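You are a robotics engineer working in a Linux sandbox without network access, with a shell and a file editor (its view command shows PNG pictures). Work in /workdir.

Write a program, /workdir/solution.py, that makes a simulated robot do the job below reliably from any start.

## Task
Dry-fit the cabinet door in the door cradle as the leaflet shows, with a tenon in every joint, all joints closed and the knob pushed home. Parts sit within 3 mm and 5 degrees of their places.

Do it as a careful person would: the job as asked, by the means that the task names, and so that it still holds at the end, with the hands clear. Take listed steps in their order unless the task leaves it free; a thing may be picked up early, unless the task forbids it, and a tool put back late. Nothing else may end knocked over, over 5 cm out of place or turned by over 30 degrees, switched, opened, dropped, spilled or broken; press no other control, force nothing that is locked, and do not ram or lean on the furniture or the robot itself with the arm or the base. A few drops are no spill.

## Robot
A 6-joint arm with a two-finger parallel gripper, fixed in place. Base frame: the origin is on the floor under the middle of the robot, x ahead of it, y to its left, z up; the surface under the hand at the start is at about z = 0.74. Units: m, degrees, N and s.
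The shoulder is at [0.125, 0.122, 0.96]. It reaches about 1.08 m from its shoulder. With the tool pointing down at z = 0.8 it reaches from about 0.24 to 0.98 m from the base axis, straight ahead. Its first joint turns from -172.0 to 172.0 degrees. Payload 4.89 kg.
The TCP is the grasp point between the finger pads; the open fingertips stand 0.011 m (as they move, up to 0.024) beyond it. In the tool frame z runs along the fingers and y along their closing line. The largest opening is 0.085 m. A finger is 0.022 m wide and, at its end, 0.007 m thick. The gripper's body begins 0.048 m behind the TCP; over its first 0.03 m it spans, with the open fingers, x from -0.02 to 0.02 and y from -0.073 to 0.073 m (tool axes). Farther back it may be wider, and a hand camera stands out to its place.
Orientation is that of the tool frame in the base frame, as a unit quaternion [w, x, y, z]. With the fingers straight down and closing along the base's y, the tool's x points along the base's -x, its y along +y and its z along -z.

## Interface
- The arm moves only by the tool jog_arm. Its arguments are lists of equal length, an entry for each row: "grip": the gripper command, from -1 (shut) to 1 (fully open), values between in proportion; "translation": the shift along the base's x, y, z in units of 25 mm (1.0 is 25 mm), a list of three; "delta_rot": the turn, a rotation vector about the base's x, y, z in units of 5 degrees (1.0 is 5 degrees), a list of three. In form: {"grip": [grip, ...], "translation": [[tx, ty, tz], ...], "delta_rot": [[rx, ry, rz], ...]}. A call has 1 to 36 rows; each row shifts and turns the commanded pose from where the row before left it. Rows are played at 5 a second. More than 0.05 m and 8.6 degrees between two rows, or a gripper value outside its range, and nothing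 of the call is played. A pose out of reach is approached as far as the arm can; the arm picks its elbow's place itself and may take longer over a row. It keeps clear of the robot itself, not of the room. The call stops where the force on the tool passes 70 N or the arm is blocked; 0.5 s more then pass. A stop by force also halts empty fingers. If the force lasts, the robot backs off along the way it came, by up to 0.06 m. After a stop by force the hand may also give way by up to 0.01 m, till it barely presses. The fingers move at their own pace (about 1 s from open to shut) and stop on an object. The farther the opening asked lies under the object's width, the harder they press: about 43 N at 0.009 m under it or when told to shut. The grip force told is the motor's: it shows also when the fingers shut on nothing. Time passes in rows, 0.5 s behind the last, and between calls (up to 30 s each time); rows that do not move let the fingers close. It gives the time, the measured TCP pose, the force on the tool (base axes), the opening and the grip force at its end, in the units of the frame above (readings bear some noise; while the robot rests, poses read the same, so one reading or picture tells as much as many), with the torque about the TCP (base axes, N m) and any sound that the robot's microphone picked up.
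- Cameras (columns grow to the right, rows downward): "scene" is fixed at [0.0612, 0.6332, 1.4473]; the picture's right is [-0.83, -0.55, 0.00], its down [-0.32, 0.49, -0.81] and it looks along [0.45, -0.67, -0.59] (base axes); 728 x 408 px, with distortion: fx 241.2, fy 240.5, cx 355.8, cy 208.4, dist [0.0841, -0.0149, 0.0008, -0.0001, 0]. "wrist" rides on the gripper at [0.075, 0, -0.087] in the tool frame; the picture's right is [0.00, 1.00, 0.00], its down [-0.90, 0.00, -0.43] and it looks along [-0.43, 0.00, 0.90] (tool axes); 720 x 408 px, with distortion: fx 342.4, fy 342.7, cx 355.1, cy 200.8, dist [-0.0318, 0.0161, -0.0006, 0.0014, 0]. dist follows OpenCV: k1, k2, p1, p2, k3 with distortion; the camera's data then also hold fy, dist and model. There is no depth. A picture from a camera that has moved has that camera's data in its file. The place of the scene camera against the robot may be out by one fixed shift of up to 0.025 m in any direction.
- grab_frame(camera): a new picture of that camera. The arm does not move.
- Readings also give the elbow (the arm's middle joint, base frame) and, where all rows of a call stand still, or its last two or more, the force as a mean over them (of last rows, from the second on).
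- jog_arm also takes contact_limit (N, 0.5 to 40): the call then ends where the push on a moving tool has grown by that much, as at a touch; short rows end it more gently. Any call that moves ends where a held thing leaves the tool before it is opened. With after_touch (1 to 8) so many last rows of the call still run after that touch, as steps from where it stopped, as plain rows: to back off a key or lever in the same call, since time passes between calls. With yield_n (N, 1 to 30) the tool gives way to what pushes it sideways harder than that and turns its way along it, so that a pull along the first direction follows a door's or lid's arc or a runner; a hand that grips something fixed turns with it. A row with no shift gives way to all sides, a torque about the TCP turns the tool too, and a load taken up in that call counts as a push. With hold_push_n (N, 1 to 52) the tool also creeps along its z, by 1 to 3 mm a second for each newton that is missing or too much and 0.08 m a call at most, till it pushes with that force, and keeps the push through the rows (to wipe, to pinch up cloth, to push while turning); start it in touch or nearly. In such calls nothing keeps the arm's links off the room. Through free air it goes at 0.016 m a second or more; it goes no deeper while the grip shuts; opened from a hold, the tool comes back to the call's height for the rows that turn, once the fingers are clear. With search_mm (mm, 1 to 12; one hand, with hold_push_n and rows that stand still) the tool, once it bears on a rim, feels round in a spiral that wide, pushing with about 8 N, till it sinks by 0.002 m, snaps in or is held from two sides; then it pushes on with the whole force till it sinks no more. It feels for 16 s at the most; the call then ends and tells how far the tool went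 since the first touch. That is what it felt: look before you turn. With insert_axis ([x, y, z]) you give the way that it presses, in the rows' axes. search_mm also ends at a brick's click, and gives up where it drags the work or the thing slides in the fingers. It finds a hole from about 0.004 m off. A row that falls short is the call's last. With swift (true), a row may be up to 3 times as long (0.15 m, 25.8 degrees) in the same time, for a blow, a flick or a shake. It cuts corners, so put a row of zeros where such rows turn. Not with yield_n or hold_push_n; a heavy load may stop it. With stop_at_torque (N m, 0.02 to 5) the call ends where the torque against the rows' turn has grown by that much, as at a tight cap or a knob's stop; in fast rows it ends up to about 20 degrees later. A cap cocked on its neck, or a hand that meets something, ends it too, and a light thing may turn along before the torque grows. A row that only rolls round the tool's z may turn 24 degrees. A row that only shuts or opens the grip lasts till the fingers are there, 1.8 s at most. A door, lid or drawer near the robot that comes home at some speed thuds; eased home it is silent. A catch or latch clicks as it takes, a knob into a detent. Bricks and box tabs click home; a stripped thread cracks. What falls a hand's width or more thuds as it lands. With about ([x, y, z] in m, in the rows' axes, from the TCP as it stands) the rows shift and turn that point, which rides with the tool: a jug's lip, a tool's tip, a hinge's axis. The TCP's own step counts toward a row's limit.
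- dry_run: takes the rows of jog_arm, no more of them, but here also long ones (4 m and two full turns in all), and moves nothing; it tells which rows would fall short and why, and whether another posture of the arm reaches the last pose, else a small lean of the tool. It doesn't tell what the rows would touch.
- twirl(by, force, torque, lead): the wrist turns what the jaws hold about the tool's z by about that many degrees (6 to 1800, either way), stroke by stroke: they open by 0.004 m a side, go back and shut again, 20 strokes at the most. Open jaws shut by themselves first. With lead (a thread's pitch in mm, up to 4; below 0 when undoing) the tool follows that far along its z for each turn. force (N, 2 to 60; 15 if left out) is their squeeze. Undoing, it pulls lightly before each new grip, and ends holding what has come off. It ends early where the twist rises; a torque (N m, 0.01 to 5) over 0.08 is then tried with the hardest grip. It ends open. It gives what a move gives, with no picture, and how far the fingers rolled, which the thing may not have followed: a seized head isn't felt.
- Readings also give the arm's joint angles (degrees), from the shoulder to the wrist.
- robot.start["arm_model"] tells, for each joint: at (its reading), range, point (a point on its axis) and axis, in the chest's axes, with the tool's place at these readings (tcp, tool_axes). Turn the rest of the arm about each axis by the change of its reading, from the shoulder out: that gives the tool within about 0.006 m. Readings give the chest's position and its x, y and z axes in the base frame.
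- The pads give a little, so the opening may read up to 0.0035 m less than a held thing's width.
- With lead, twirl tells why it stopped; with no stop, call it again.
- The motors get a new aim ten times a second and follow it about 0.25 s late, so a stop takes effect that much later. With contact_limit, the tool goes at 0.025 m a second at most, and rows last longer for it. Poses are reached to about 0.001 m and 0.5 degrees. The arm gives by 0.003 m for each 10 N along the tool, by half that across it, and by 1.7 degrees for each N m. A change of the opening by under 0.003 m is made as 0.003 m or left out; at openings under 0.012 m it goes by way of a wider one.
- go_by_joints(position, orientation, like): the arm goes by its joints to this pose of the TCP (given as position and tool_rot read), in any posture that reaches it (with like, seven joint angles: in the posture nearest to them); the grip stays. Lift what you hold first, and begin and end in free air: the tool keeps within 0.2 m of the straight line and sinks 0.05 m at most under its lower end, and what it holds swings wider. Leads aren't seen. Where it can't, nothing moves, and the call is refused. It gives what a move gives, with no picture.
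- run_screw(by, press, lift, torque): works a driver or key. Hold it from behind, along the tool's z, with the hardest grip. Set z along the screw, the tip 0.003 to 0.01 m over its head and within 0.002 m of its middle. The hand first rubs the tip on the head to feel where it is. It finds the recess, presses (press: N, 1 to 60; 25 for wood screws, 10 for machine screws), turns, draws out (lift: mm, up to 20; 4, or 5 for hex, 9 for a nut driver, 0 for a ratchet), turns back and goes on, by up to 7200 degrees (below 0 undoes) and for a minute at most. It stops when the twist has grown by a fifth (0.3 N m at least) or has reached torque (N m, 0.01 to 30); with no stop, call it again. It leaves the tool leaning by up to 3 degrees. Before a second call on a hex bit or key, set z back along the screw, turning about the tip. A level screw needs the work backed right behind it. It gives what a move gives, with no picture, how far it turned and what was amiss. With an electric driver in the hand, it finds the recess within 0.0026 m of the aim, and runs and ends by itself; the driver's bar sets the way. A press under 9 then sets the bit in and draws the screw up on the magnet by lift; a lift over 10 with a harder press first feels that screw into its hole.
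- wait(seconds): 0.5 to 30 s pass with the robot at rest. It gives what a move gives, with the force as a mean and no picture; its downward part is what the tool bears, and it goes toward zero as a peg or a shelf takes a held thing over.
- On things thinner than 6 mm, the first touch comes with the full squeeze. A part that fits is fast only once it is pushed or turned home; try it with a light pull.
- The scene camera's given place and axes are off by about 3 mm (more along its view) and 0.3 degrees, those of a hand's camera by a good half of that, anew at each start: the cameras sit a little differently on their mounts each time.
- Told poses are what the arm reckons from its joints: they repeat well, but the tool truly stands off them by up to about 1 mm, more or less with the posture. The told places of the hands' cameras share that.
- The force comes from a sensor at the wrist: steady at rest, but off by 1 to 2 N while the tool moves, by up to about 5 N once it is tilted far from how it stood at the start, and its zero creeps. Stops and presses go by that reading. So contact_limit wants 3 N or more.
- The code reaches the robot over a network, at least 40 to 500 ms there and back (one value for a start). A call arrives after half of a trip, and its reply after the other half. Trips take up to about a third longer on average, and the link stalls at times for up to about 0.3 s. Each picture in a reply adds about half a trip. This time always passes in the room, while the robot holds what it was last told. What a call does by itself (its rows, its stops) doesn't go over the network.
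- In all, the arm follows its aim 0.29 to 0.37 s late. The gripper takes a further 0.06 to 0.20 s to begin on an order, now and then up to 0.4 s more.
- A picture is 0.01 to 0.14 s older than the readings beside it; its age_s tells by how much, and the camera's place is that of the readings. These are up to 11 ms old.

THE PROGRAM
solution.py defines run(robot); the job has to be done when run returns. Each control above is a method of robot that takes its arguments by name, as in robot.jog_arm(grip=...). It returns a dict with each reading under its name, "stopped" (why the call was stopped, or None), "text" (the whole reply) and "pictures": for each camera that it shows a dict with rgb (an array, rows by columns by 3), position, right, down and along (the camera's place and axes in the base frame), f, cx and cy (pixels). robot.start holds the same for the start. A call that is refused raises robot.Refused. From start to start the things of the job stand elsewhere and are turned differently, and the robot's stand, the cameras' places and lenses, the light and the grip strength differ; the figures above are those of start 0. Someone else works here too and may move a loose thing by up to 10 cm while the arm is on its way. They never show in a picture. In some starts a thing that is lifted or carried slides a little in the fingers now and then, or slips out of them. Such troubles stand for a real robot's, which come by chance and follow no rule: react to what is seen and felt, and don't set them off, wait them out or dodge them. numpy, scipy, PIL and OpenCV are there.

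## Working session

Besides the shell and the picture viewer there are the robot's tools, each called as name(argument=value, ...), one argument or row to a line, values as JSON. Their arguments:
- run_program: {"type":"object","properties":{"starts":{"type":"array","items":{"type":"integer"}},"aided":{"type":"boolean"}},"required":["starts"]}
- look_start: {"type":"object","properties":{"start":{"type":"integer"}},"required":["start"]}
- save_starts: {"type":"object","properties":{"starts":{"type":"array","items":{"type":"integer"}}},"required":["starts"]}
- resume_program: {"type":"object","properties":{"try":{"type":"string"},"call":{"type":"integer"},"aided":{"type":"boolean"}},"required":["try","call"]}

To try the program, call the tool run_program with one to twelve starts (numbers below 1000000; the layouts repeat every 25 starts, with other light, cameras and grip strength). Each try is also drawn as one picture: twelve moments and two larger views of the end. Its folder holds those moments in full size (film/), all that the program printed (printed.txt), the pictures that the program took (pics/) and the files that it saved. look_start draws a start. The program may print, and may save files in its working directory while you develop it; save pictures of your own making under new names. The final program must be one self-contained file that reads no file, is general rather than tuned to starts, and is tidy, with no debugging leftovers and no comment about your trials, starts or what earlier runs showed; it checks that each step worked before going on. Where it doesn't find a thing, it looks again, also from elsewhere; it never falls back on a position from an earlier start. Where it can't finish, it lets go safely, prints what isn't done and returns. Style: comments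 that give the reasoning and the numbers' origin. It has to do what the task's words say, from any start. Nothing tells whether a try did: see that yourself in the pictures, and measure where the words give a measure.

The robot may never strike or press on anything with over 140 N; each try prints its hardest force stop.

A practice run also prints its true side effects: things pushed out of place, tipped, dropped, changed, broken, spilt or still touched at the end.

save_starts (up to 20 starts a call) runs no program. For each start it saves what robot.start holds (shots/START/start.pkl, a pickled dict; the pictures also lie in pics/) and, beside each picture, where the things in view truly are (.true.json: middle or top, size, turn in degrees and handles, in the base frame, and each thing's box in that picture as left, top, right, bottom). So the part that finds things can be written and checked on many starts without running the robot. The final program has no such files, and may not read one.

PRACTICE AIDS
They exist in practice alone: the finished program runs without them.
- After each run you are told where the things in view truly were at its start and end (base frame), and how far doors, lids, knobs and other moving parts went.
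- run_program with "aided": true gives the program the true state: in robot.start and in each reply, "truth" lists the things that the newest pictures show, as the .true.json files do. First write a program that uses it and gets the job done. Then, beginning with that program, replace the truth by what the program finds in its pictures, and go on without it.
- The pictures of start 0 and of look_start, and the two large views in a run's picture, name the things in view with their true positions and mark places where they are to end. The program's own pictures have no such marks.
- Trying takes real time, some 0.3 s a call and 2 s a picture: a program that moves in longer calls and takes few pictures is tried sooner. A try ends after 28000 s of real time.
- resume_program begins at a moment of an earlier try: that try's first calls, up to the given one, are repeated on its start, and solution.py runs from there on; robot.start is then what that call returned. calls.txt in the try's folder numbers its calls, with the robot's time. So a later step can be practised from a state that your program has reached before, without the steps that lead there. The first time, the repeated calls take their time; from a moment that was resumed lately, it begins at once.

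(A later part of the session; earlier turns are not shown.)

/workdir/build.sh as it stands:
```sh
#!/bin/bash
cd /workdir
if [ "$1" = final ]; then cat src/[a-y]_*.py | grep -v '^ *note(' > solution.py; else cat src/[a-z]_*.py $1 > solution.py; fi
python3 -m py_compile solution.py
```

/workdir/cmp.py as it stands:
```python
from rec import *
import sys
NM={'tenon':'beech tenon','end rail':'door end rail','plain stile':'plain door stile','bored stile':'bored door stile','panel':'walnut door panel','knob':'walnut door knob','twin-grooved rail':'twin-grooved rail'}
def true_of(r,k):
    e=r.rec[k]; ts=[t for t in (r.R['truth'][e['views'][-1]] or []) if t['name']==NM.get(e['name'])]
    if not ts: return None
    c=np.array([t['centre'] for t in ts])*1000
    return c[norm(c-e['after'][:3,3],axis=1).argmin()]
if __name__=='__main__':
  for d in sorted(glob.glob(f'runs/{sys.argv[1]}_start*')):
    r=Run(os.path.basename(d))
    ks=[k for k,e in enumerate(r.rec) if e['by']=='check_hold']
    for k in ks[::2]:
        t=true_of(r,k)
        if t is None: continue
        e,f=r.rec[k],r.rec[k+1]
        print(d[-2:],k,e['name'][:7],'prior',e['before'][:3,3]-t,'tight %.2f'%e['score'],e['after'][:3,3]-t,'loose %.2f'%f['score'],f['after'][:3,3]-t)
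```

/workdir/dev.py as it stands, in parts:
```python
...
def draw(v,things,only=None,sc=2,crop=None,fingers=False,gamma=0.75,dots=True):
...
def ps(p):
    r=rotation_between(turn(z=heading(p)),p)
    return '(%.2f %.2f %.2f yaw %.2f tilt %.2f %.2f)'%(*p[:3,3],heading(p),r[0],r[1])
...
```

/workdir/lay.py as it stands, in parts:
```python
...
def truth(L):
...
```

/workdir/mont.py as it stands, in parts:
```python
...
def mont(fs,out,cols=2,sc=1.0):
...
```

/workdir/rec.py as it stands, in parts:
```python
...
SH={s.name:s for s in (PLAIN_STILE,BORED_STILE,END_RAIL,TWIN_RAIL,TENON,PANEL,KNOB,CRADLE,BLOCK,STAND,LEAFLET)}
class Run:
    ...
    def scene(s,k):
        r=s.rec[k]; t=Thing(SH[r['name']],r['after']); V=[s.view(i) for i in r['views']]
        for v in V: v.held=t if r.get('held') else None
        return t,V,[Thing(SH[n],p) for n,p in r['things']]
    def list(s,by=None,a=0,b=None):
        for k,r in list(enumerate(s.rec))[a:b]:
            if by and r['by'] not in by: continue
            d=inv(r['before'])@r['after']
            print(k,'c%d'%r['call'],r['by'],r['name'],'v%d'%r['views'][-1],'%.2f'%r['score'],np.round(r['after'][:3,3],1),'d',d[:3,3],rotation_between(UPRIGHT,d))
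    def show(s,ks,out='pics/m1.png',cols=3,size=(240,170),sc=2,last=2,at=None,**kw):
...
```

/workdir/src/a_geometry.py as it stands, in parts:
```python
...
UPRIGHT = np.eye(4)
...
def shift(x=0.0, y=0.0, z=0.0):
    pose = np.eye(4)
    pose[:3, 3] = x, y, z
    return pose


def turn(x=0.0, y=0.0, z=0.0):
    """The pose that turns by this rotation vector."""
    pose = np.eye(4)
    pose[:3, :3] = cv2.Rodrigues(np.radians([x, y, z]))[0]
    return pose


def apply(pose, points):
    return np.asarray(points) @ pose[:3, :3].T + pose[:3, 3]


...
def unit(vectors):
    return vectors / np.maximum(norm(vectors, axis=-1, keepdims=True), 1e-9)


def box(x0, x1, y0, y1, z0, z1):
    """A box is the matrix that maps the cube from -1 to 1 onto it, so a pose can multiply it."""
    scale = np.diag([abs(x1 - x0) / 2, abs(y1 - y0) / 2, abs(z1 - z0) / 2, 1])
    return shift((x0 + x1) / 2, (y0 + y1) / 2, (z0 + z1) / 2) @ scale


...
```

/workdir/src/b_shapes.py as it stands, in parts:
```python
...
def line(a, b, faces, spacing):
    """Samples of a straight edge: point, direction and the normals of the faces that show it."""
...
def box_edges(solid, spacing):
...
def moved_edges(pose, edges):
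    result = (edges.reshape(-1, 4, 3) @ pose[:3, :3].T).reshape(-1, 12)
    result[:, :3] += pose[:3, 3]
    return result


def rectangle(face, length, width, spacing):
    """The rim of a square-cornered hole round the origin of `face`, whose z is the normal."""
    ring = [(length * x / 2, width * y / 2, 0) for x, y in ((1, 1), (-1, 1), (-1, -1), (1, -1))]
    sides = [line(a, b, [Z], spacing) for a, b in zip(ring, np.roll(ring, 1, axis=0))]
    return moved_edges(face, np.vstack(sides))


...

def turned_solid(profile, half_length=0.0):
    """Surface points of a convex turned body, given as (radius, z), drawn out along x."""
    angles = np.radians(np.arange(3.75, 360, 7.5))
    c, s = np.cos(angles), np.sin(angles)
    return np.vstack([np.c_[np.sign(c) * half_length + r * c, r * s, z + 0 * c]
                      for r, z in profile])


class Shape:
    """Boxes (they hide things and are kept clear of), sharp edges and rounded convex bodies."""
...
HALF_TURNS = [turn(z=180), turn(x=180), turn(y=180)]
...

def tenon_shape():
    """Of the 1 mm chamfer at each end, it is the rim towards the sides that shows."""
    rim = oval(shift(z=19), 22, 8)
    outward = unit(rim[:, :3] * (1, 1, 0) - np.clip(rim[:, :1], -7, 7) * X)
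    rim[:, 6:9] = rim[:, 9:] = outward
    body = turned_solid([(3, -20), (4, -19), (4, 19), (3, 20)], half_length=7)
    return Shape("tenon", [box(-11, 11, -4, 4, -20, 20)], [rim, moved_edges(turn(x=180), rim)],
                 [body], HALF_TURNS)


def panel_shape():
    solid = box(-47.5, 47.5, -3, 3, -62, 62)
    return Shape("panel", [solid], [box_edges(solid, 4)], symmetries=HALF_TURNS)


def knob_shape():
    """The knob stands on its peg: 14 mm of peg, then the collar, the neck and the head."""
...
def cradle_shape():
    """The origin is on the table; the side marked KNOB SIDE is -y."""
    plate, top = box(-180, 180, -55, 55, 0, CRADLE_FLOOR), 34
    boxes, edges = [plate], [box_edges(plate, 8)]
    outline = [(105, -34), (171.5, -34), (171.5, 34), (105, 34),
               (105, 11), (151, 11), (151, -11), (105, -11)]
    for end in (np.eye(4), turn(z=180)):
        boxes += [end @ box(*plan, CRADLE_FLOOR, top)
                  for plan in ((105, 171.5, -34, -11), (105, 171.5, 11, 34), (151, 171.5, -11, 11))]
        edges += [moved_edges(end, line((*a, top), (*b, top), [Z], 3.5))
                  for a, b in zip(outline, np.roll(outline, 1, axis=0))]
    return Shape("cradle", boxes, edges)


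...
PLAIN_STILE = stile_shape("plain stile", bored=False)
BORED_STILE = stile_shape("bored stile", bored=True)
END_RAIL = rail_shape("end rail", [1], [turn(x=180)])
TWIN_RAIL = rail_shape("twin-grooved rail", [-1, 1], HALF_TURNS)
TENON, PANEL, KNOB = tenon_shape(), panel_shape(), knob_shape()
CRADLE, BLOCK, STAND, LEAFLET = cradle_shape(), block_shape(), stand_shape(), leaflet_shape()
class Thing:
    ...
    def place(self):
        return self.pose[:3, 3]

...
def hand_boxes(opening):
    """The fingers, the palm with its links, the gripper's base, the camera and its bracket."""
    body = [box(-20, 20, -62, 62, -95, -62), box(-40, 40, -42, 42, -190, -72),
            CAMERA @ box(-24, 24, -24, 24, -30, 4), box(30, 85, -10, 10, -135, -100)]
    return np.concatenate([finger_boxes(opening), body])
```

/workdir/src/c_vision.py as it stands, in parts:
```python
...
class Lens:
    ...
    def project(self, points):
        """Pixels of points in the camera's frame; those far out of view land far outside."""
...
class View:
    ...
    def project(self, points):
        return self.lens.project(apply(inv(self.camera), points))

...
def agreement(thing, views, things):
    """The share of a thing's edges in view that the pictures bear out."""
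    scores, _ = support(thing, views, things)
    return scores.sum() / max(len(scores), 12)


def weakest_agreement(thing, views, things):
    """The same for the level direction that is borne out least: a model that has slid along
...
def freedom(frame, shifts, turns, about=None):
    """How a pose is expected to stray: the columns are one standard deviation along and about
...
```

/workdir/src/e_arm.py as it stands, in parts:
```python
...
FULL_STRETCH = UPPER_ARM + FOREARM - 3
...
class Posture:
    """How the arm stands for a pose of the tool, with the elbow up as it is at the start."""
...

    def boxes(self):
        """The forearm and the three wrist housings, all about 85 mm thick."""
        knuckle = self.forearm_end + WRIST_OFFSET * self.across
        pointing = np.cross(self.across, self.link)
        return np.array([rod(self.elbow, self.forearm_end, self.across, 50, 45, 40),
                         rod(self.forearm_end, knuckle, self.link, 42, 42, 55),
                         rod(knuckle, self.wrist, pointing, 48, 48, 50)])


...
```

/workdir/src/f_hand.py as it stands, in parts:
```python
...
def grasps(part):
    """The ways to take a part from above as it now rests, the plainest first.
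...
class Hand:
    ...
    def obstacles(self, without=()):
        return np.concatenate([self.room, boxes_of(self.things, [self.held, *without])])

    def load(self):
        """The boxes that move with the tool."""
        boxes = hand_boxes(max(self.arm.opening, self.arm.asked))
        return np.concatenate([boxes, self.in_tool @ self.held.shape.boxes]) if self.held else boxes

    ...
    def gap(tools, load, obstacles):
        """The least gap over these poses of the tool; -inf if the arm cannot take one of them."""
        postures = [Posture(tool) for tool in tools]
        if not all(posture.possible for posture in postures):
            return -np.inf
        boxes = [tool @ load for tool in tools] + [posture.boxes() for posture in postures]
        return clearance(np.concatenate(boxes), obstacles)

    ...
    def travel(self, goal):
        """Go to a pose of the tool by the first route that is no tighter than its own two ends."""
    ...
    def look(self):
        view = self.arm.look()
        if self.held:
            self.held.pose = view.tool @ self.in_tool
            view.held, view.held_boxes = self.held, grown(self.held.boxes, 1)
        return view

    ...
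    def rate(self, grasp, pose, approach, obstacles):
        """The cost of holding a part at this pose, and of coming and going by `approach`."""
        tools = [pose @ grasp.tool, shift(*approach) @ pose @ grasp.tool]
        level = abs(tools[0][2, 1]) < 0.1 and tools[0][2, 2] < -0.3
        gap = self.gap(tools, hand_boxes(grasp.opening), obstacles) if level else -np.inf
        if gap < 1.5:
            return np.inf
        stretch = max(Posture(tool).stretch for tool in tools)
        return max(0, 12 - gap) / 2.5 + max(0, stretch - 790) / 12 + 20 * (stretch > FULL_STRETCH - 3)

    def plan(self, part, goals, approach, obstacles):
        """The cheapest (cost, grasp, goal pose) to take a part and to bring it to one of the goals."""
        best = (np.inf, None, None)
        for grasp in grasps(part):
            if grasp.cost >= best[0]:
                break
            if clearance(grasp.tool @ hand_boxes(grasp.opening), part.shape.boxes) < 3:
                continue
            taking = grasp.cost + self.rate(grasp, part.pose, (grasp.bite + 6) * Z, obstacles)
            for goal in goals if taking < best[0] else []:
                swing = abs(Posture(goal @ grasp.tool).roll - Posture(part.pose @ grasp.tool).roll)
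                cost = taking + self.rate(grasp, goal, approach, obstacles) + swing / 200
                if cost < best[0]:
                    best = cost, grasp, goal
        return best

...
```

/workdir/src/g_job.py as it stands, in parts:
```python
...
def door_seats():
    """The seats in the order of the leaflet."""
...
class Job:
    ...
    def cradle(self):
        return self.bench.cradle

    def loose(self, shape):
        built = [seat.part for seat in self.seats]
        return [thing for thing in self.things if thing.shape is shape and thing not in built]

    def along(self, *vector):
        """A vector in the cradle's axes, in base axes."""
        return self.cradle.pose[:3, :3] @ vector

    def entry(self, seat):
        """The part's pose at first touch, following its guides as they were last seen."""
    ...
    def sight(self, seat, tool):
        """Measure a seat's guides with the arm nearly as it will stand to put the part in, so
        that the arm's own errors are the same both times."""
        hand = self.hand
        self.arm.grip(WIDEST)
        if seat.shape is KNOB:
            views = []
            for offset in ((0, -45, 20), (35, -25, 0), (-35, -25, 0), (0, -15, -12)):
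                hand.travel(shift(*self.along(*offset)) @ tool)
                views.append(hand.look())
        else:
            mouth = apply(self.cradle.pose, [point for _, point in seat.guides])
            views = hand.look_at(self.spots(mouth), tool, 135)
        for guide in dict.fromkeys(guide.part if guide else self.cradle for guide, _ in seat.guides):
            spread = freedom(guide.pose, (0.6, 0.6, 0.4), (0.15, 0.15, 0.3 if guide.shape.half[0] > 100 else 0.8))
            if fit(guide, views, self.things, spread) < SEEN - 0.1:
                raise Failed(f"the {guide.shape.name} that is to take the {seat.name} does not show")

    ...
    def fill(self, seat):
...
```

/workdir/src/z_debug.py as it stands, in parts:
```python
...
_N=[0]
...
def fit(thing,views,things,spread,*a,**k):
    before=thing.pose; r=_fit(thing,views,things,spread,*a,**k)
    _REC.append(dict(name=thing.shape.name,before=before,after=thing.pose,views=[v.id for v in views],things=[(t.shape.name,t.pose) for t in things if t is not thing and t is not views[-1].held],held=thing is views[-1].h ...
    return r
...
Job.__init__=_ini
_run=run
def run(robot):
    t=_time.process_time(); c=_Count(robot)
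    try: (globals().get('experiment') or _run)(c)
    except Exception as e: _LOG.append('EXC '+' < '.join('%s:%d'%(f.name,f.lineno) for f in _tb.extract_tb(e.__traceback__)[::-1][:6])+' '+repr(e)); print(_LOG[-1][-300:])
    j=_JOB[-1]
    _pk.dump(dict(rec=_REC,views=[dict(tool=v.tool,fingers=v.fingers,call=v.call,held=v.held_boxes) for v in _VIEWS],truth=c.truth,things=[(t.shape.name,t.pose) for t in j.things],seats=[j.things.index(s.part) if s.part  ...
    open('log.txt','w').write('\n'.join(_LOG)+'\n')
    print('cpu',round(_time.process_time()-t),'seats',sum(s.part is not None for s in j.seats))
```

```bash
cd /workdir && python3 - <<'E'
import re
s=open('src/b_shapes.py').read()
a=s.index('def tenon_shape():'); b=s.index('def panel_shape():')
s=s[:a]+'''def tenon_shape():
    """Its narrow sides are rounded in four facets; a chamfer, 1.3 mm by 1.8 mm, tapers each end."""
    angles = np.radians(np.linspace(-90, 90, 5))

    def ring(radius, z):
        half = np.c_[7 + radius * np.cos(angles), radius * np.sin(angles), z + 0 * angles]
        return np.vstack([half, half * (-1, -1, 1)])

    rim, top = ring(4, 18.2), ring(2.7, 20)
    edges = np.vstack([line(a, b, [unit(np.cross(b - a, Z))], 2) for a, b in ring_sides(rim)]
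                      + [line(a, b, [Z], 2.5) for a, b in ring_sides(top)])
    return Shape("tenon", [box(-11, 11, -4, 4, -20, 20)], [edges, moved_edges(turn(x=180), edges)],
                 [np.vstack([rim, top, -rim, -top])], HALF_TURNS)


'''+s[b:]
s=s.replace('''def rectangle(face, length, width, spacing):''','''def ring_sides(ring):
    return zip(ring, np.roll(ring, -1, axis=0))


def rectangle(face, length, width, spacing):''')
s=s.replace('''    sides = [line(a, b, [Z], spacing) for a, b in zip(ring, np.roll(ring, 1, axis=0))]
    return moved_edges(face, np.vstack(sides))''','''    return moved_edges(face, np.vstack([line(a, b, [Z], spacing) for a, b in ring_sides(ring)]))''')
s=s.replace('''        edges += [moved_edges(end, line((*a, top), (*b, top), [Z], 3.5))
                  for a, b in zip(outline, np.roll(outline, 1, axis=0))]''','''        edges += [moved_edges(end, line((*a, top), (*b, top), [Z], 3.5)) for a, b in ring_sides(outline)]''')
s=s.replace('''def turned_solid(profile, half_length=0.0):
    """Surface points of a convex turned body, given as (radius, z), drawn out along x."""
    angles = np.radians(np.arange(3.75, 360, 7.5))
    c, s = np.cos(angles), np.sin(angles)
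    return np.vstack([np.c_[np.sign(c) * half_length + r * c, r * s, z + 0 * c]
                      for r, z in profile])''','''def turned_solid(profile):
    """Surface points of a convex turned body, given as (radius, z)."""
    angles = np.radians(np.arange(0, 360, 7.5))
    return np.vstack([np.c_[r * np.cos(angles), r * np.sin(angles), z + 0 * angles] for r, z in profile])''')
open('src/b_shapes.py','w').write(s)
E
cat > off.py <<'E'
from rec import *
class FakeRobot:
    Refused=Exception
    def __init__(s):
        s.start=pickle.load(open('/workdir/shots/0/start.pkl','rb'))
def job_of(r):
    j=Job(FakeRobot()); j.things+=[Thing(SH[n],p) for n,p in r.R['things']]; j.hand.room=r.R['room']
    j.bench.cradle=[t for t in j.things if t.shape is CRADLE][0]
    for s,i in zip(j.seats,r.R['seats']): s.part=None if i is None else j.things[i]
    return j
def set_tool(j,p,opening=85):
    q=Rotation.from_matrix(p[:3,:3]).as_quat(); j.arm.reading=dict(j.arm.reading,position=p[:3,3]/1000,tool_rot=[q[3],*q[:3]],grip_width=opening/1000)
E
python3 - <<'E'
from off import *
for st in (26,28,29,30,31,33):
    r=Run(f'023_start{st}'); j=job_of(r); print(st,ps(j.cradle.pose))
r=Run('023_start28'); j=job_of(r); seat=j.seats[-1]; h=j.hand
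goals=[j.cradle.pose@seat.pose@s for s in seat.shape.symmetries]
cost,g,goal=h.plan(j.loose(KNOB)[0],goals,-(seat.depth+20)*j.along(*seat.way),h.obstacles(j.loose(KNOB)))
j.symmetry=inv(j.cradle.pose@seat.pose)@goal; tool=j.entry(seat)@j.symmetry@g.tool
print(tool); start=r.R['views'][-1]['tool']; print(start)
for off in ((0,0,0),(0,-45,20),(35,-25,0),(-35,-25,0),(0,-15,-12)):
    t=shift(*j.along(*off))@tool; P=Posture(t); print(P.possible,P.stretch,P.roll,h.gap([t],hand_boxes(85),h.obstacles()))
E
```

```text
26 (660.15 -200.04 739.27 yaw -90.00 tilt -0.09 -0.13)
28 (859.71 -49.45 739.79 yaw -89.95 tilt -0.01 -0.08)
29 (759.55 -50.10 739.20 yaw -89.99 tilt 0.03 -0.11)
30 (859.81 -99.75 739.53 yaw -89.93 tilt -0.03 0.01)
31 (759.77 0.57 739.67 yaw -90.01 tilt 0.12 -0.00)
33 (809.96 -49.14 739.16 yaw -89.97 tilt -0.03 0.09)
[[  0.64   0.     0.77 806.12]
 [  0.    -1.     0.   -49.39]
 [  0.77   0.    -0.64 947.8 ]
 [  0.     0.     0.     1.  ]]
[[  0.64   0.     0.77 782.  ]
 [  0.01  -1.    -0.   -85.4 ]
 [  0.77   0.01  -0.64 947.5 ]
 [  0.     0.     0.     1.  ]]
True 485.09955867109807 167.61261355031067 29.239880746270195
True 442.5502046227091 166.4697597628726 40.0
True 463.21418514864826 164.51738781518011 40.0
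False 458.0162387956295 169.4992164333392 -inf
True 468.182028186933 167.25457440564017 40.0
```

```bash
cd /workdir && python3 - <<'E'
from off import *
s=FakeRobot().start
for j in s['arm_model']['joints'] if isinstance(s['arm_model'],dict) and 'joints' in s['arm_model'] else [s['arm_model']]: print(j)
print([k for k in s])
for x in (560,860):
  for y in (-200,0,100):
    seat=shift(x,y,740)@turn(z=-90)@door_seats()[-1].pose
    g=[g for g in grasps(Thing(KNOB,UPRIGHT)) if g.cost==1][0]
    out=[]
    for sy in KNOB.symmetries:
        t=seat@sy@g.tool; P=Posture(t)
        if t[2,2]<-0.3: out.append('(%.0f roll %.0f str %.0f ac %.2f %s)'%(np.degrees(np.arcsin(t[2,1])),P.roll,P.stretch,t[:3,2]@P.across,int(P.possible)))
    print(x,y,*out)
E
```

```text
{'at': [-28.16, 9.28, 0.0, 102.55, 111.84, 90.01, -28.15], 'range': [[-170.0, 170.0], [-95.0, 112.0], [0.0, 0.0], [2.0, 164.0], [-66.0, 273.0], [-170.0, 170.0], [-175.0, 175.0]], 'point': [[0.06, 0.0, 0.0], [0.1251, 0.1217, 0.0], [0.1251, 0.1217, 0.0], [0.1237, -0.0262, 0.4194], [0.4445, -0.1979, 0.2737], [0.5045, -0.086, 0.2737], [0.5927, -0.1332, 0.1737]], 'axis': [[0.0, 0.0, 1.0], [0.472, 0.8816, 0.0], [0.0, 0.0, 0.0], [0.472, 0.8816, 0.0], [-0.472, -0.8816, 0.0], [-0.8816, 0.472, -0.0003], [0.0002, -0.0003, -1.0]], 'slides': [False, False, False, False, False, False, False], 'tcp': [0.5927, -0.1332, 0.0317], 'tool_axes': [[-1.0, 0.0002, -0.0002], [0.0002, 1.0, -0.0003], [0.0002, -0.0003, -1.0]]}
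['stopped', 'text', 'time_s', 'position', 'tool_rot', 'wrist_force', 'ft_torque', 'grip_width', 'finger_force', 'joint angles', 'elbow', 'chest position', 'chest axes', 'pictures', 'arm_model']
560 -200 (-60 roll 116 str 360 ac 0.91 0) (-30 roll 130 str 295 ac 0.83 1) (-0 roll 133 str 244 ac 0.66 0) (30 roll 127 str 210 ac 0.38 0) (60 roll 112 str 216 ac 0.07 0)
560 0 (-60 roll 158 str 187 ac 0.95 0) (-30 roll 164 str 181 ac 0.77 0) (-0 roll 160 str 184 ac 0.37 0) (30 roll 150 str 200 ac -0.17 0) (60 roll 128 str 241 ac -0.58 0)
560 100 (-60 roll -162 str 165 ac 0.91 0) (-30 roll -175 str 176 ac 0.62 0) (-0 roll 175 str 206 ac 0.10 0) (30 roll 162 str 242 ac -0.45 0) (60 roll 139 str 290 ac -0.79 1)
860 -200 (-60 roll -171 str 569 ac 0.93 0) (-30 roll 172 str 548 ac 0.73 0) (-0 roll 158 str 527 ac 0.41 1) (30 roll 142 str 516 ac 0.03 1) (60 roll 119 str 528 ac -0.28 1)
860 0 (-60 roll -146 str 516 ac 0.84 1) (-30 roll -172 str 498 ac 0.58 0) (-0 roll 171 str 497 ac 0.18 0) (30 roll 153 str 508 ac -0.25 1) (60 roll 127 str 538 ac -0.57 1)
860 100 (-60 roll -138 str 510 ac 0.76 1) (-30 roll -164 str 497 ac 0.47 1) (-0 roll 178 str 507 ac 0.05 0) (30 roll 159 str 528 ac -0.38 1) (60 roll 133 str 565 ac -0.69 1)
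```

```bash
cd /workdir && python3 - <<'E'
s=open('src/f_hand.py').read()
a=s.index('        level = abs(tools[0][2, 1])'); b=s.index('    def plan(')
s=s[:a]+'''        gap = self.gap(tools, hand_boxes(grasp.opening), obstacles) if tools[0][2, 2] < -0.3 else -np.inf
        if gap < 1.5:
            return np.inf
        return max(0, 12 - gap) / 2.5 + 4 * abs(tools[0][2, 1]) + max(Posture(tool).strain for tool in tools)

'''+s[b:]
open('src/f_hand.py','w').write(s)
s=open('src/e_arm.py').read()
s=s.replace('''
    def boxes(self):
        """The forearm''','''        # Near a limit there is no room left for corrections.
        self.strain = (max(0, self.stretch - 790, 310 - self.stretch) / 12 + max(0, abs(self.roll) - 156) / 2
                       + 20 * max(0, abs(pointing @ self.across) - 0.7) + 20 * (self.stretch > FULL_STRETCH - 3))

    def boxes(self):
        """The forearm''')
open('src/e_arm.py','w').write(s)
s=open('src/g_job.py').read()
s=s.replace('''                hand.travel(shift(*self.along(*offset)) @ tool)
                views.append(hand.look())''','''                if Posture(shift(*self.along(*offset)) @ tool).possible:
                    hand.travel(shift(*self.along(*offset)) @ tool)
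                    views.append(hand.look())''')
s=s.replace('''        if seat.shape is KNOB:
            views = []''','''        if seat.shape is KNOB:
            views = []''')
open('src/g_job.py','w').write(s)
s=open('src/z_debug.py').read()
s=s.replace('''_run=run
''','''_SNAPS=[]
def _snap(j): return dict(call=_N[0],things=[(t.shape.name,t.pose) for t in j.things],seats=[j.things.index(s.part) if s.part else None for s in j.seats],mount=j.arm.lens.mount,room=j.hand.room)
_fill=Job.fill
def _fl(self,seat): _SNAPS.append(_snap(self)); return _fill(self,seat)
Job.fill=_fl
def restore(robot,run,call):
    import glob
    R=_pk.load(open(glob.glob('/workdir/runs/*'+run)[0]+'/rec.pkl','rb')); S=[s for s in R.get('snaps',[]) if s['call']==call]; S=S[0] if S else R
    _N[0]=call
    robot.start=dict(robot.wait(seconds=0.5),pictures=robot.grab_frame(camera='wrist')['pictures'])
    SH={s.name:s for s in (PLAIN_STILE,BORED_STILE,END_RAIL,TWIN_RAIL,TENON,PANEL,KNOB,CRADLE,BLOCK,STAND,LEAFLET)}
    robot.truth.clear()
    j=Job(robot); j.things+=[Thing(SH[n],p) for n,p in S['things']]; j.hand.room=S['room']; j.arm.lens.mount=S['mount']
    j.bench.cradle=[t for t in j.things if t.shape is CRADLE][0]
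    for s,i in zip(j.seats,S['seats']): s.part=None if i is None else j.things[i]
    return j
_run=run
''').replace("dict(rec=_REC,","dict(snaps=_SNAPS,rec=_REC,")
open('src/z_debug.py','w').write(s)
E
cat > x.py <<'E'
def experiment(robot):
    j=restore(robot,'023_start28',849)
    j.fill(j.seats[-1])
E
./build.sh x.py
```

```text
(no output)
```

resume_program(
  try="023_start28",
  call=849,
  aided=true,
)

```text
start 28: the program ran to its end; ended at 1248 s after 103 calls; force stops 0; side effects: none; picture: runs/024_start28/film.png
truly, at the start (base frame, m): plain door stile middle [0.785, -0.103, 0.762], turned -86.0 degrees; bored door stile middle [0.642, -0.149, 0.762], turned -91.0 degrees; door end rail middle [0.765, 0.369, 0.795], turned -97.0 degrees; beech tenon middle [0.767, -0.369, 0.772], turned -75.0 degrees; beech tenon middle [0.837, -0.417, 0.772], turned -75.0 degrees; beech tenon middle [0.783, -0.431, 0.772], turned -75.0 degrees; beech tenon middle [0.873, -0.341, 0.772], turned -75.0 degrees; door end rail middle [0.679, 0.068, 0.795], turned -9.0 degrees; beech tenon middle [0.82, -0.355, 0.772], turned -75.0 degrees; beech tenon middle [0.89, -0.403, 0.772], turned -75.0 degrees; walnut door panel middle [0.869, 0.293, 0.81], turned -83.0 degrees; walnut door panel middle [0.929, 0.301, 0.81], turned -83.0 degrees; walnut door knob middle [0.723, -0.231, 0.76], turned 120.0 degrees
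truly, at the end (base frame, m): plain door stile middle [0.861, -0.05, 0.774], turned -90.0 degrees; bored door stile middle [0.861, -0.05, 0.93], turned -90.0 degrees; door end rail middle [0.861, -0.177, 0.852], turned 90.0 degrees; twin-grooved rail middle [0.861, -0.05, 0.852], turned -90.0 degrees; door end rail middle [0.861, 0.077, 0.852], turned -89.0 degrees; walnut door panel middle [0.861, 0.014, 0.851], turned -90.0 degrees; walnut door panel middle [0.861, -0.113, 0.851], turned -90.0 degrees; walnut door knob middle [0.844, -0.05, 0.937], turned 91.0 degrees; tenon block middle [0.8, -0.393, 0.752], turned -75.0 degrees; cabinet door leaflet middle [1.133, 0.053, 0.873], turned -96.0 degrees
cpu 2 seats 14
```

```bash
cd /workdir && cat runs/024_start28/log.txt; python3 -c "
from rec import *
r=Run('024_start28'); r.list()
r.show([0,3,5,7,9,len(r.rec)-1],cols=4,size=(200,150),sc=2,last=2)
"
```

```text
851 plan knob 4.63 [-30.00 17.00 27.60 6.70]
886 hold 0.67 0.69 [0.42 -0.02 -0.46] [-0.05 -0.03 0.03]
893 peg (0, 0.1) [-0.45 3.09 0.76] rocked 1.83 depth 1.26 0.90 [-0.10 1.24 0.73] False
896 hold 0.56 0.63 [-0.07 -0.18 -0.23] [-0.01 -0.18 0.01]
903 peg (0, 0.7) [-0.05 2.31 0.38] rocked 1.39 depth 0.92 0.94 [0.22 1.20 0.09] False
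906 peg (0, 0.7) [0.05 6.21 0.57] rocked 5.38 depth 0.82 0.94 [0.69 1.40 0.25] False
909 hold 0.62 0.62 [0.08 0.17 0.54] [-0.00 0.07 0.00]
916 peg (0, -0.5) [-0.12 2.52 0.36] rocked 0.04 depth 2.49 0.93 [0.17 1.00 0.25] False
919 peg (0, -0.5) [0.09 6.12 0.25] rocked -0.20 depth 6.32 0.93 [0.19 0.30 -0.03] False
922 peg (0, -0.5) [0.19 9.82 0.45] rocked -0.03 depth 9.85 0.93 [0.07 1.43 0.22] False
925 peg (0, -0.5) [-0.21 12.62 0.14] rocked 0.02 depth 12.60 0.94 [-0.50 0.84 1.57] False
940 pinch 45.20 [0.56 -0.10 0.20]
952 check 0.61 [0.45 -0.21 0.52] [0.28 0.05 -0.01]
0 c866 sight bored stile v3 0.83 [860.7 -49.2 929.3] d [-0.18 -0.13 -0.13] [ 0.14  0.04 -0.14]
1 c874 take knob v5 0.90 [ 722.4 -230.7  760. ] d [0.23 0.35 0.04] [0.   0.   0.01]
2 c877 take knob v6 0.88 [ 722.4 -230.7  760.2] d [ 0.09 -0.01  0.16] [0. 0. 0.]
3 c886 check_hold knob v7 0.67 [818.9 -48.9 938.5] d [ 0.52 -0.28  0.19] [-0.03  0.05 -0.  ]
4 c886 check_hold knob v7 0.69 [818.6 -48.6 939.2] d [ 1.18 -0.75  0.56] [0.18 0.44 0.  ]
5 c888 slide_knob_in bored stile v8 0.87 [860.3 -49.  929.3] d [-0.16 -0.38 -0.02] [ 0.06  0.01 -0.  ]
6 c893 slide_knob_in bored stile v9 0.90 [862.1 -49.1 929.5] d [0.04 1.83 0.18] [-0.6  -0.01  0.04]
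7 c896 check_hold knob v10 0.56 [825.3 -49.  938. ] d [0.14 0.12 0.23] [ 0.08  0.17 -0.  ]
8 c896 check_hold knob v10 0.63 [824.6 -48.5 939. ] d [ 1.06 -0.52  0.92] [ 0.81  1.33 -0.  ]
9 c898 slide_knob_in bored stile v11 0.91 [860.8 -49.5 929.3] d [0.45 0.57 0.02] [ 0.01 -0.02  0.22]
10 c903 slide_knob_in bored stile v12 0.94 [862.2 -49.5 929.4] d [0.03 1.39 0.1 ] [-0.6   0.    0.08]
11 c906 slide_knob_in bored stile v13 0.94 [866.2 -49.5 929.5] d [-0.01  4.    0.11] [-1.59  0.01  0.08]
12 c909 check_hold knob v14 0.62 [826.8 -49.7 938.6] d [-0.25 -0.05 -0.52] [-0.04 -0.06  0.  ]
13 c909 check_hold knob v14 0.62 [827.3 -50.1 937.7] d [-1.12  0.57 -1.04] [-0.1 -0.2 -0. ]
14 c911 slide_knob_in bored stile v15 0.92 [860.8 -49.5 929.3] d [ 0.01 -0.01  0.01] [-0.    0.    0.07]
15 c916 slide_knob_in bored stile v16 0.93 [860.9 -49.6 929.4] d [0.1  0.04 0.1 ] [-0.01 -0.01  0.02]
16 c919 slide_knob_in bored stile v17 0.93 [860.6 -49.6 929.3] d [ 0.01 -0.24 -0.06] [-0.01  0.   -0.02]
17 c922 slide_knob_in bored stile v18 0.93 [860.8 -49.6 929.4] d [0.03 0.17 0.07] [-0.08 -0.   -0.01]
18 c925 slide_knob_in bored stile v19 0.94 [860.9 -49.6 929.3] d [-0.07  0.05 -0.14] [-0.07  0.01  0.01]
19 c952 check knob v21 0.61 [844.1 -49.9 937.6] d [ 0.45 -0.21  0.52] [ 0.28  0.05 -0.01]
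```

View /workdir/pics/m1.png

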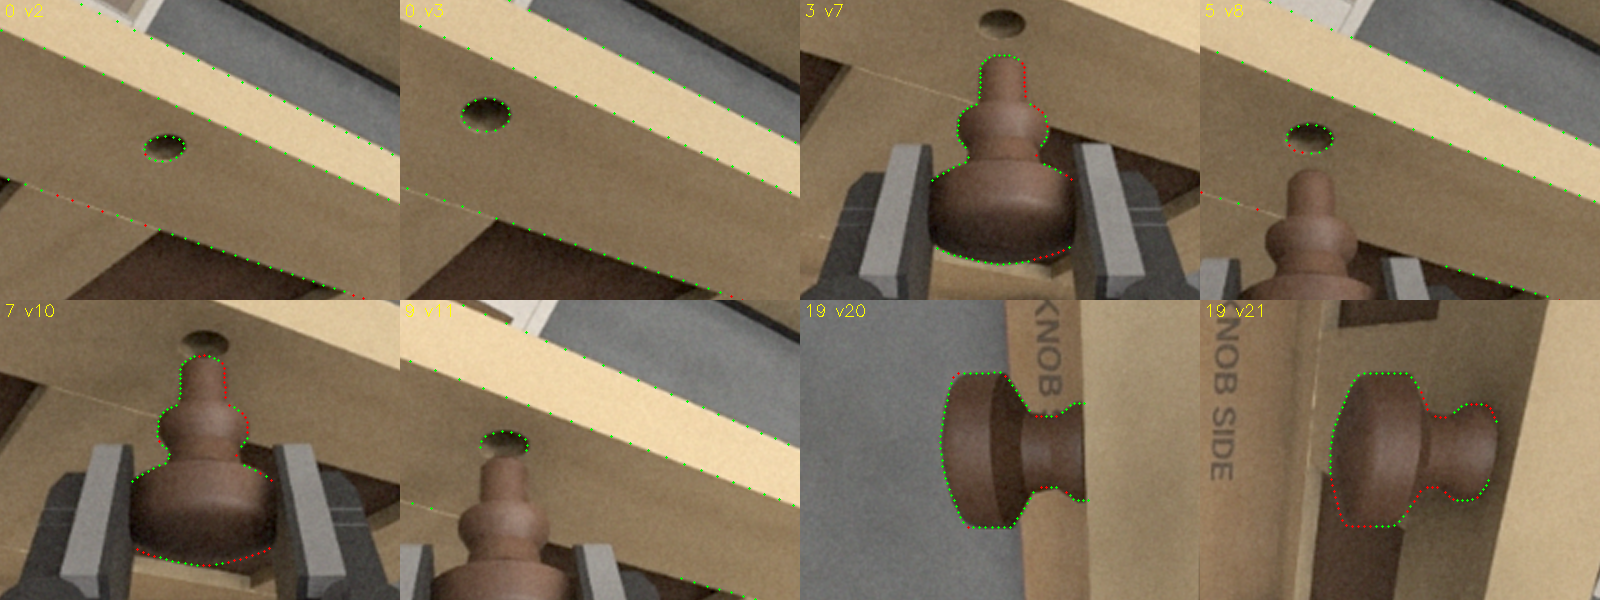

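```bash
cd /workdir && python3 - <<'E'
from cmp import *
r=Run('023_start33'); k=len(r.rec)-1; r.list(a=k-5); print(true_of(r,k))
t,V,T=r.scene(k); e=r.rec[k]; t.pose=e['before']; print(fit(t,V,T,e['spread']),t.place)
r.show([k],cols=2,size=(120,120),sc=4)
rows=[]
for st in (26,28,29,30,31,33):
    r=Run(f'023_start{st}')
    for k,e in enumerate(r.rec):
        if e['by'] in('check','take','sight') and e['name']!='cradle':
            t,V,T=r.scene(k); t.pose=e['before']; a=fit(t,V,T,e['spread']); tr=true_of(r,k)
            if tr is not None: rows.append((e['by'],e['name'],a,weakest_agreement(t,V,T),agreement(t,V[-1:],T),*(t.place-tr),*(e['before'][:3,3]-tr)))
for key in sorted(set(x[:2] for x in rows)):
    A=np.array([x[2:] for x in rows if x[:2]==key]); print(key,len(A),'min',A[:,:3].min(0),'err',A[:,3:6].mean(0),abs(A[:,3:6]).max(0),'prior',A[:,6:].mean(0),abs(A[:,6:]).max(0))
E
```

```text
122 c666 sight twin-grooved rail v121 0.77 [810.6 -47.7 851.8] d [0.04 0.12 0.38] [ 0.   -0.09 -0.06]
123 c676 take tenon v123 0.75 [ 897.6 -330.1  771.7] d [ 0.15  0.6  -0.3 ] [0.   0.   0.12]
124 c679 take tenon v124 0.75 [ 897.6 -330.2  771.4] d [ 0.01  0.02 -0.26] [ 0.    0.   -0.09]
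125 c688 check_hold tenon v125 0.69 [810.1 -47.9 966.6] d [ 0.4  -0.11  0.01] [-0.03 -0.14  0.  ]
126 c688 check_hold tenon v125 0.83 [810.1 -48.7 964.7] d [ 1.18 -0.09 -1.91] [-0.04 -0.97  0.01]
127 c712 check tenon v127 0.64 [809.8 -47.7 909. ] d [ 0.23 -0.86  2.68] [0.04 0.21 0.35]
[811. -48. 906.]
0.6065302375585662 [810.61 -47.42 906.43]
('check', 'bored stile') 2 min [0.8  0.69 0.72] err [-0.03  0.27  0.29] [0.21 0.61 0.43] prior [-0.18  0.25 -0.43] [0.24 0.33 0.8 ]
('check', 'end rail') 8 min [0.77 0.72 0.76] err [-0.25  0.17 -0.31] [0.87 0.64 0.7 ] prior [-0.17  0.26 -0.47] [0.92 0.86 1.27]
('check', 'panel') 8 min [0.62 0.43 0.62] err [-0.11 -0.08 -1.26] [0.68 1.18 2.28] prior [-0.1  -0.09 -0.24] [0.79 0.52 0.42]
('check', 'plain stile') 6 min [0.89 0.78 0.9 ] err [-0.06  0.2   0.65] [0.64 0.9  0.8 ] prior [-0.36  0.35 -0.06] [1.23 0.88 0.34]
('check', 'tenon') 26 min [0.61 0.59 0.6 ] err [0.   0.43 0.59] [0.76 1.26 1.21] prior [0.01 0.38 0.49] [0.81 1.77 1.3 ]
('check', 'twin-grooved rail') 4 min [0.84 0.8  0.85] err [-0.43  0.01 -0.33] [0.98 0.39 0.48] prior [-0.51  0.18 -0.9 ] [0.63 0.68 1.65]
('sight', 'end rail') 14 min [0.76 0.68 0.  ] err [-0.11  0.27 -0.22] [0.66 1.2  0.61] prior [-0.21  0.25 -0.27] [0.87 1.2  0.7 ]
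('sight', 'plain stile') 17 min [0.86 0.76 0.86] err [0.   0.29 0.66] [0.8  1.02 1.18] prior [0.04 0.29 0.62] [0.64 1.62 0.8 ]
('sight', 'tenon') 19 min [0.77 0.72 0.  ] err [-0.13  0.22  0.5 ] [0.77 1.08 1.37] prior [-0.08  0.34 -0.2 ] [0.95 1.69 1.2 ]
('sight', 'twin-grooved rail') 12 min [0.73 0.7  0.  ] err [-0.2   0.23 -0.22] [0.48 0.68 0.54] prior [-0.31  0.14 -0.24] [0.98 0.53 0.54]
('take', 'bored stile') 4 min [0.85 0.74 0.78] err [-0.54 -0.09  0.39] [0.83 0.25 0.49] prior [-0.49 -0.    0.47] [0.83 0.25 0.5 ]
('take', 'end rail') 18 min [0.81 0.79 0.76] err [-0.13  0.23 -0.11] [0.84 0.76 0.59] prior [-0.13  0.21 -0.04] [0.84 0.77 0.53]
('take', 'panel') 16 min [0.58 0.48 0.64] err [-0.48  0.39 -0.78] [1.3  0.96 1.62] prior [-0.69  0.27 -0.3 ] [1.4  0.9  1.33]
('take', 'plain stile') 12 min [0.9  0.85 0.9 ] err [-0.17  0.06  0.69] [0.73 0.71 0.91] prior [-0.14  0.06  0.59] [0.62 0.71 0.91]
('take', 'tenon') 53 min [0.61 0.57 0.48] err [ 0.11  0.36 -0.06] [0.7  1.21 0.53] prior [ 0.03  0.38 -0.21] [1.55 1.14 0.84]
('take', 'twin-grooved rail') 8 min [0.86 0.81 0.84] err [-0.38 -0.11 -0.28] [0.7  0.39 0.36] prior [-0.35 -0.06 -0.13] [0.72 0.39 0.35]
```

View /workdir/pics/m1.png

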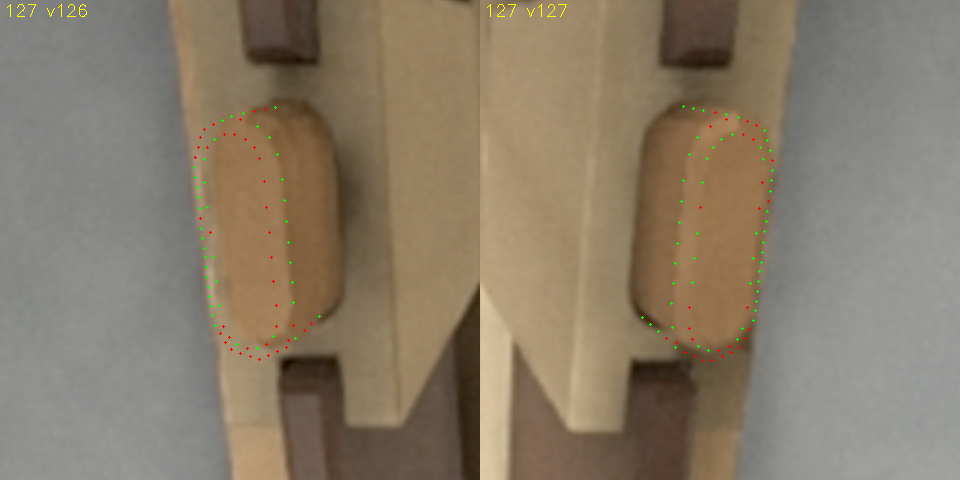

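```bash
cd /workdir && python3 - <<'E'
from cmp import *
r=Run('023_start29'); ims=[]
for k,e in enumerate(r.rec):
    if e['name']=='panel' and e['by'] in('check','take','check_hold') and len(ims)<8:
        t,V,T=r.scene(k); v=V[-1]; t.pose=t.pose.copy(); t.pose[2,3]={'take':810,'check':851.3}.get(e['by'],t.pose[2,3])
        cs=apply(t.pose,[(-47,0,62),(47,0,62)]); px=v.project(cs); c=cs[px[:,1].argmin()]
        ims.append(draw(v,T,[t],sc=6,crop=(c,66,66),gamma=0.5))
mont(ims,'pics/m1.png',4,1)
E
```

```text
(no output)
```

View /workdir/pics/m1.png

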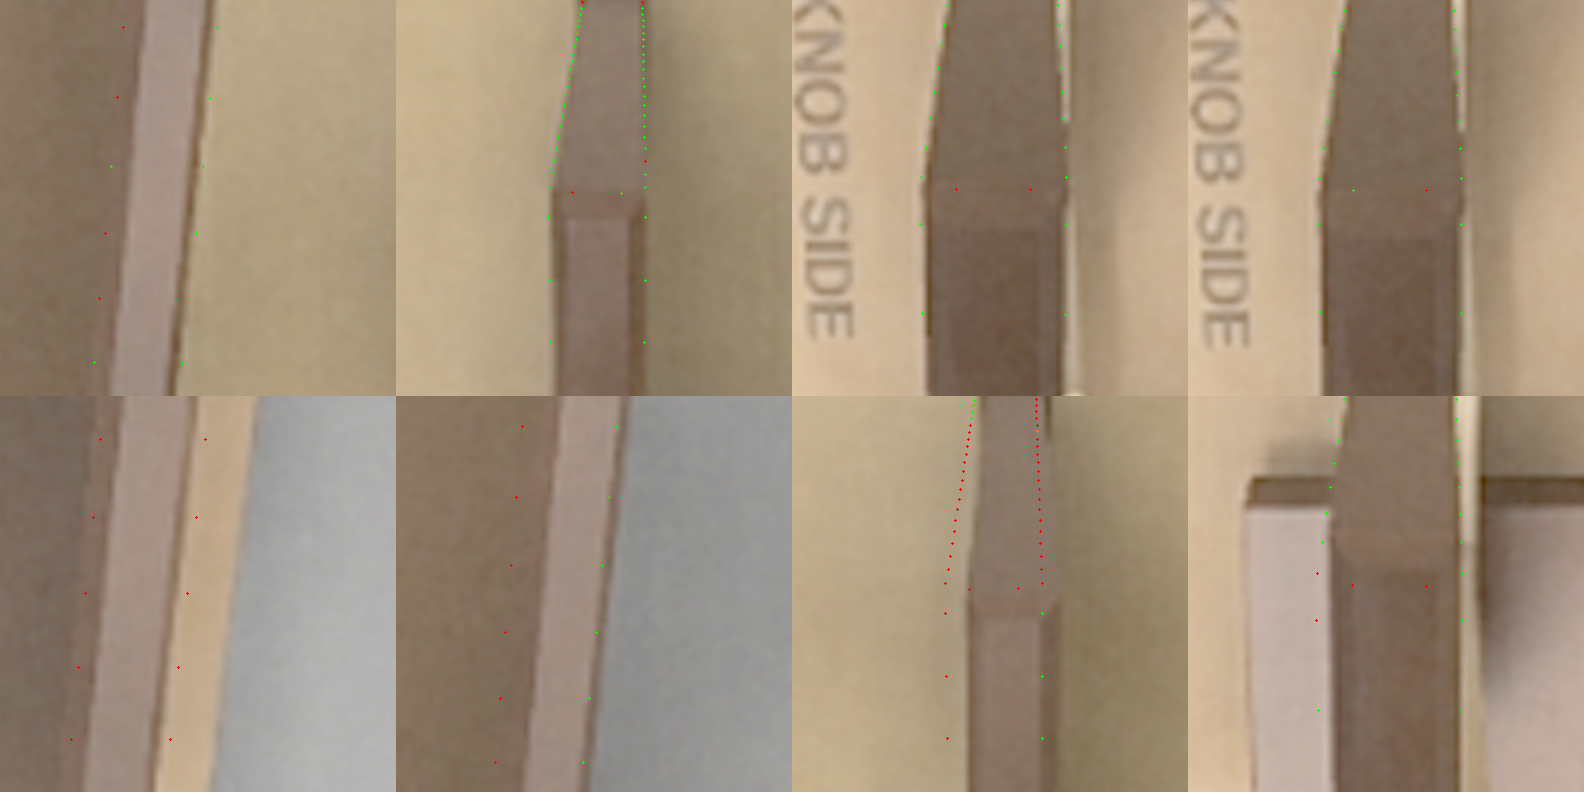

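```bash
cd /workdir && cat > t2.py <<'E'
from cmp import *
def mk(c,h):
    solid = box(-47.5, 47.5, -3, 3, -62, 62)
    top=rectangle(shift(z=62),95-2*c,6-2*c,4)
    return Shape("panel", [solid], [box_edges(box(-47.5,47.5,-3,3,h-62,62-h), 4),top,moved_edges(turn(x=180),top)], symmetries=HALF_TURNS)
E=[]
for st in (28,29,30,33):
    r=Run(f'023_start{st}')
    for k,e in enumerate(r.rec):
        if e['name']=='panel' and e['by'] in('check','take','check_hold') and e['by']!=r.rec[k+1]['by']:
            t,V,T=r.scene(k); E.append((e['by'],t.pose,V,T,true_of(r,k)))
for c,h in ((0.8,0.8),(1,1),(1,1.5),(0.8,1.5),(1,2),(0.8,2),(1.2,1.8),(0.8,2.5)):
    S=mk(c,h); o={}
    for by,p,V,T,tr in E:
        t=Thing(S,p)
        if by=='check_hold': V[0].held=t
        a=fit(t,V,T,freedom(p,(1,0.7,1.5),(0.4,0.4,0.4))); o.setdefault(by,[]).append((a,t.place[2]-tr[2],abs(t.place[2]-tr[2])))
    print(c,h,*[(k,np.mean(v,0)) for k,v in o.items()])
E
python3 t2.py
```

```text
0.8 0.8 ('take', array([ 0.68, -0.23,  0.33])) ('check_hold', array([ 0.72, -1.58,  1.73])) ('check', array([ 0.57, -0.22,  0.74]))
1 1 ('take', array([ 0.75, -0.4 ,  0.62])) ('check_hold', array([ 0.78, -1.54,  1.74])) ('check', array([ 0.65, -0.6 ,  0.63]))
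1 1.5 ('take', array([ 0.75, -0.09,  0.67])) ('check_hold', array([ 0.78, -1.29,  1.54])) ('check', array([0.64, 0.63, 0.79]))
0.8 1.5 ('take', array([0.7 , 0.54, 1.03])) ('check_hold', array([ 0.71, -1.29,  1.5 ])) ('check', array([0.67, 1.11, 1.13]))
1 2 ('take', array([0.74, 0.15, 0.43])) ('check_hold', array([ 0.78, -1.06,  1.35])) ('check', array([0.66, 0.96, 0.96]))
0.8 2 ('take', array([0.71, 0.84, 1.14])) ('check_hold', array([ 0.71, -1.12,  1.38])) ('check', array([0.71, 1.24, 1.24]))
1.2 1.8 ('take', array([ 0.78, -0.15,  0.6 ])) ('check_hold', array([ 0.8 , -0.32,  0.71])) ('check', array([ 0.7 , -0.02,  0.51]))
0.8 2.5 ('take', array([0.72, 1.31, 1.4 ])) ('check_hold', array([ 0.71, -0.89,  1.12])) ('check', array([0.74, 1.28, 1.28]))
```

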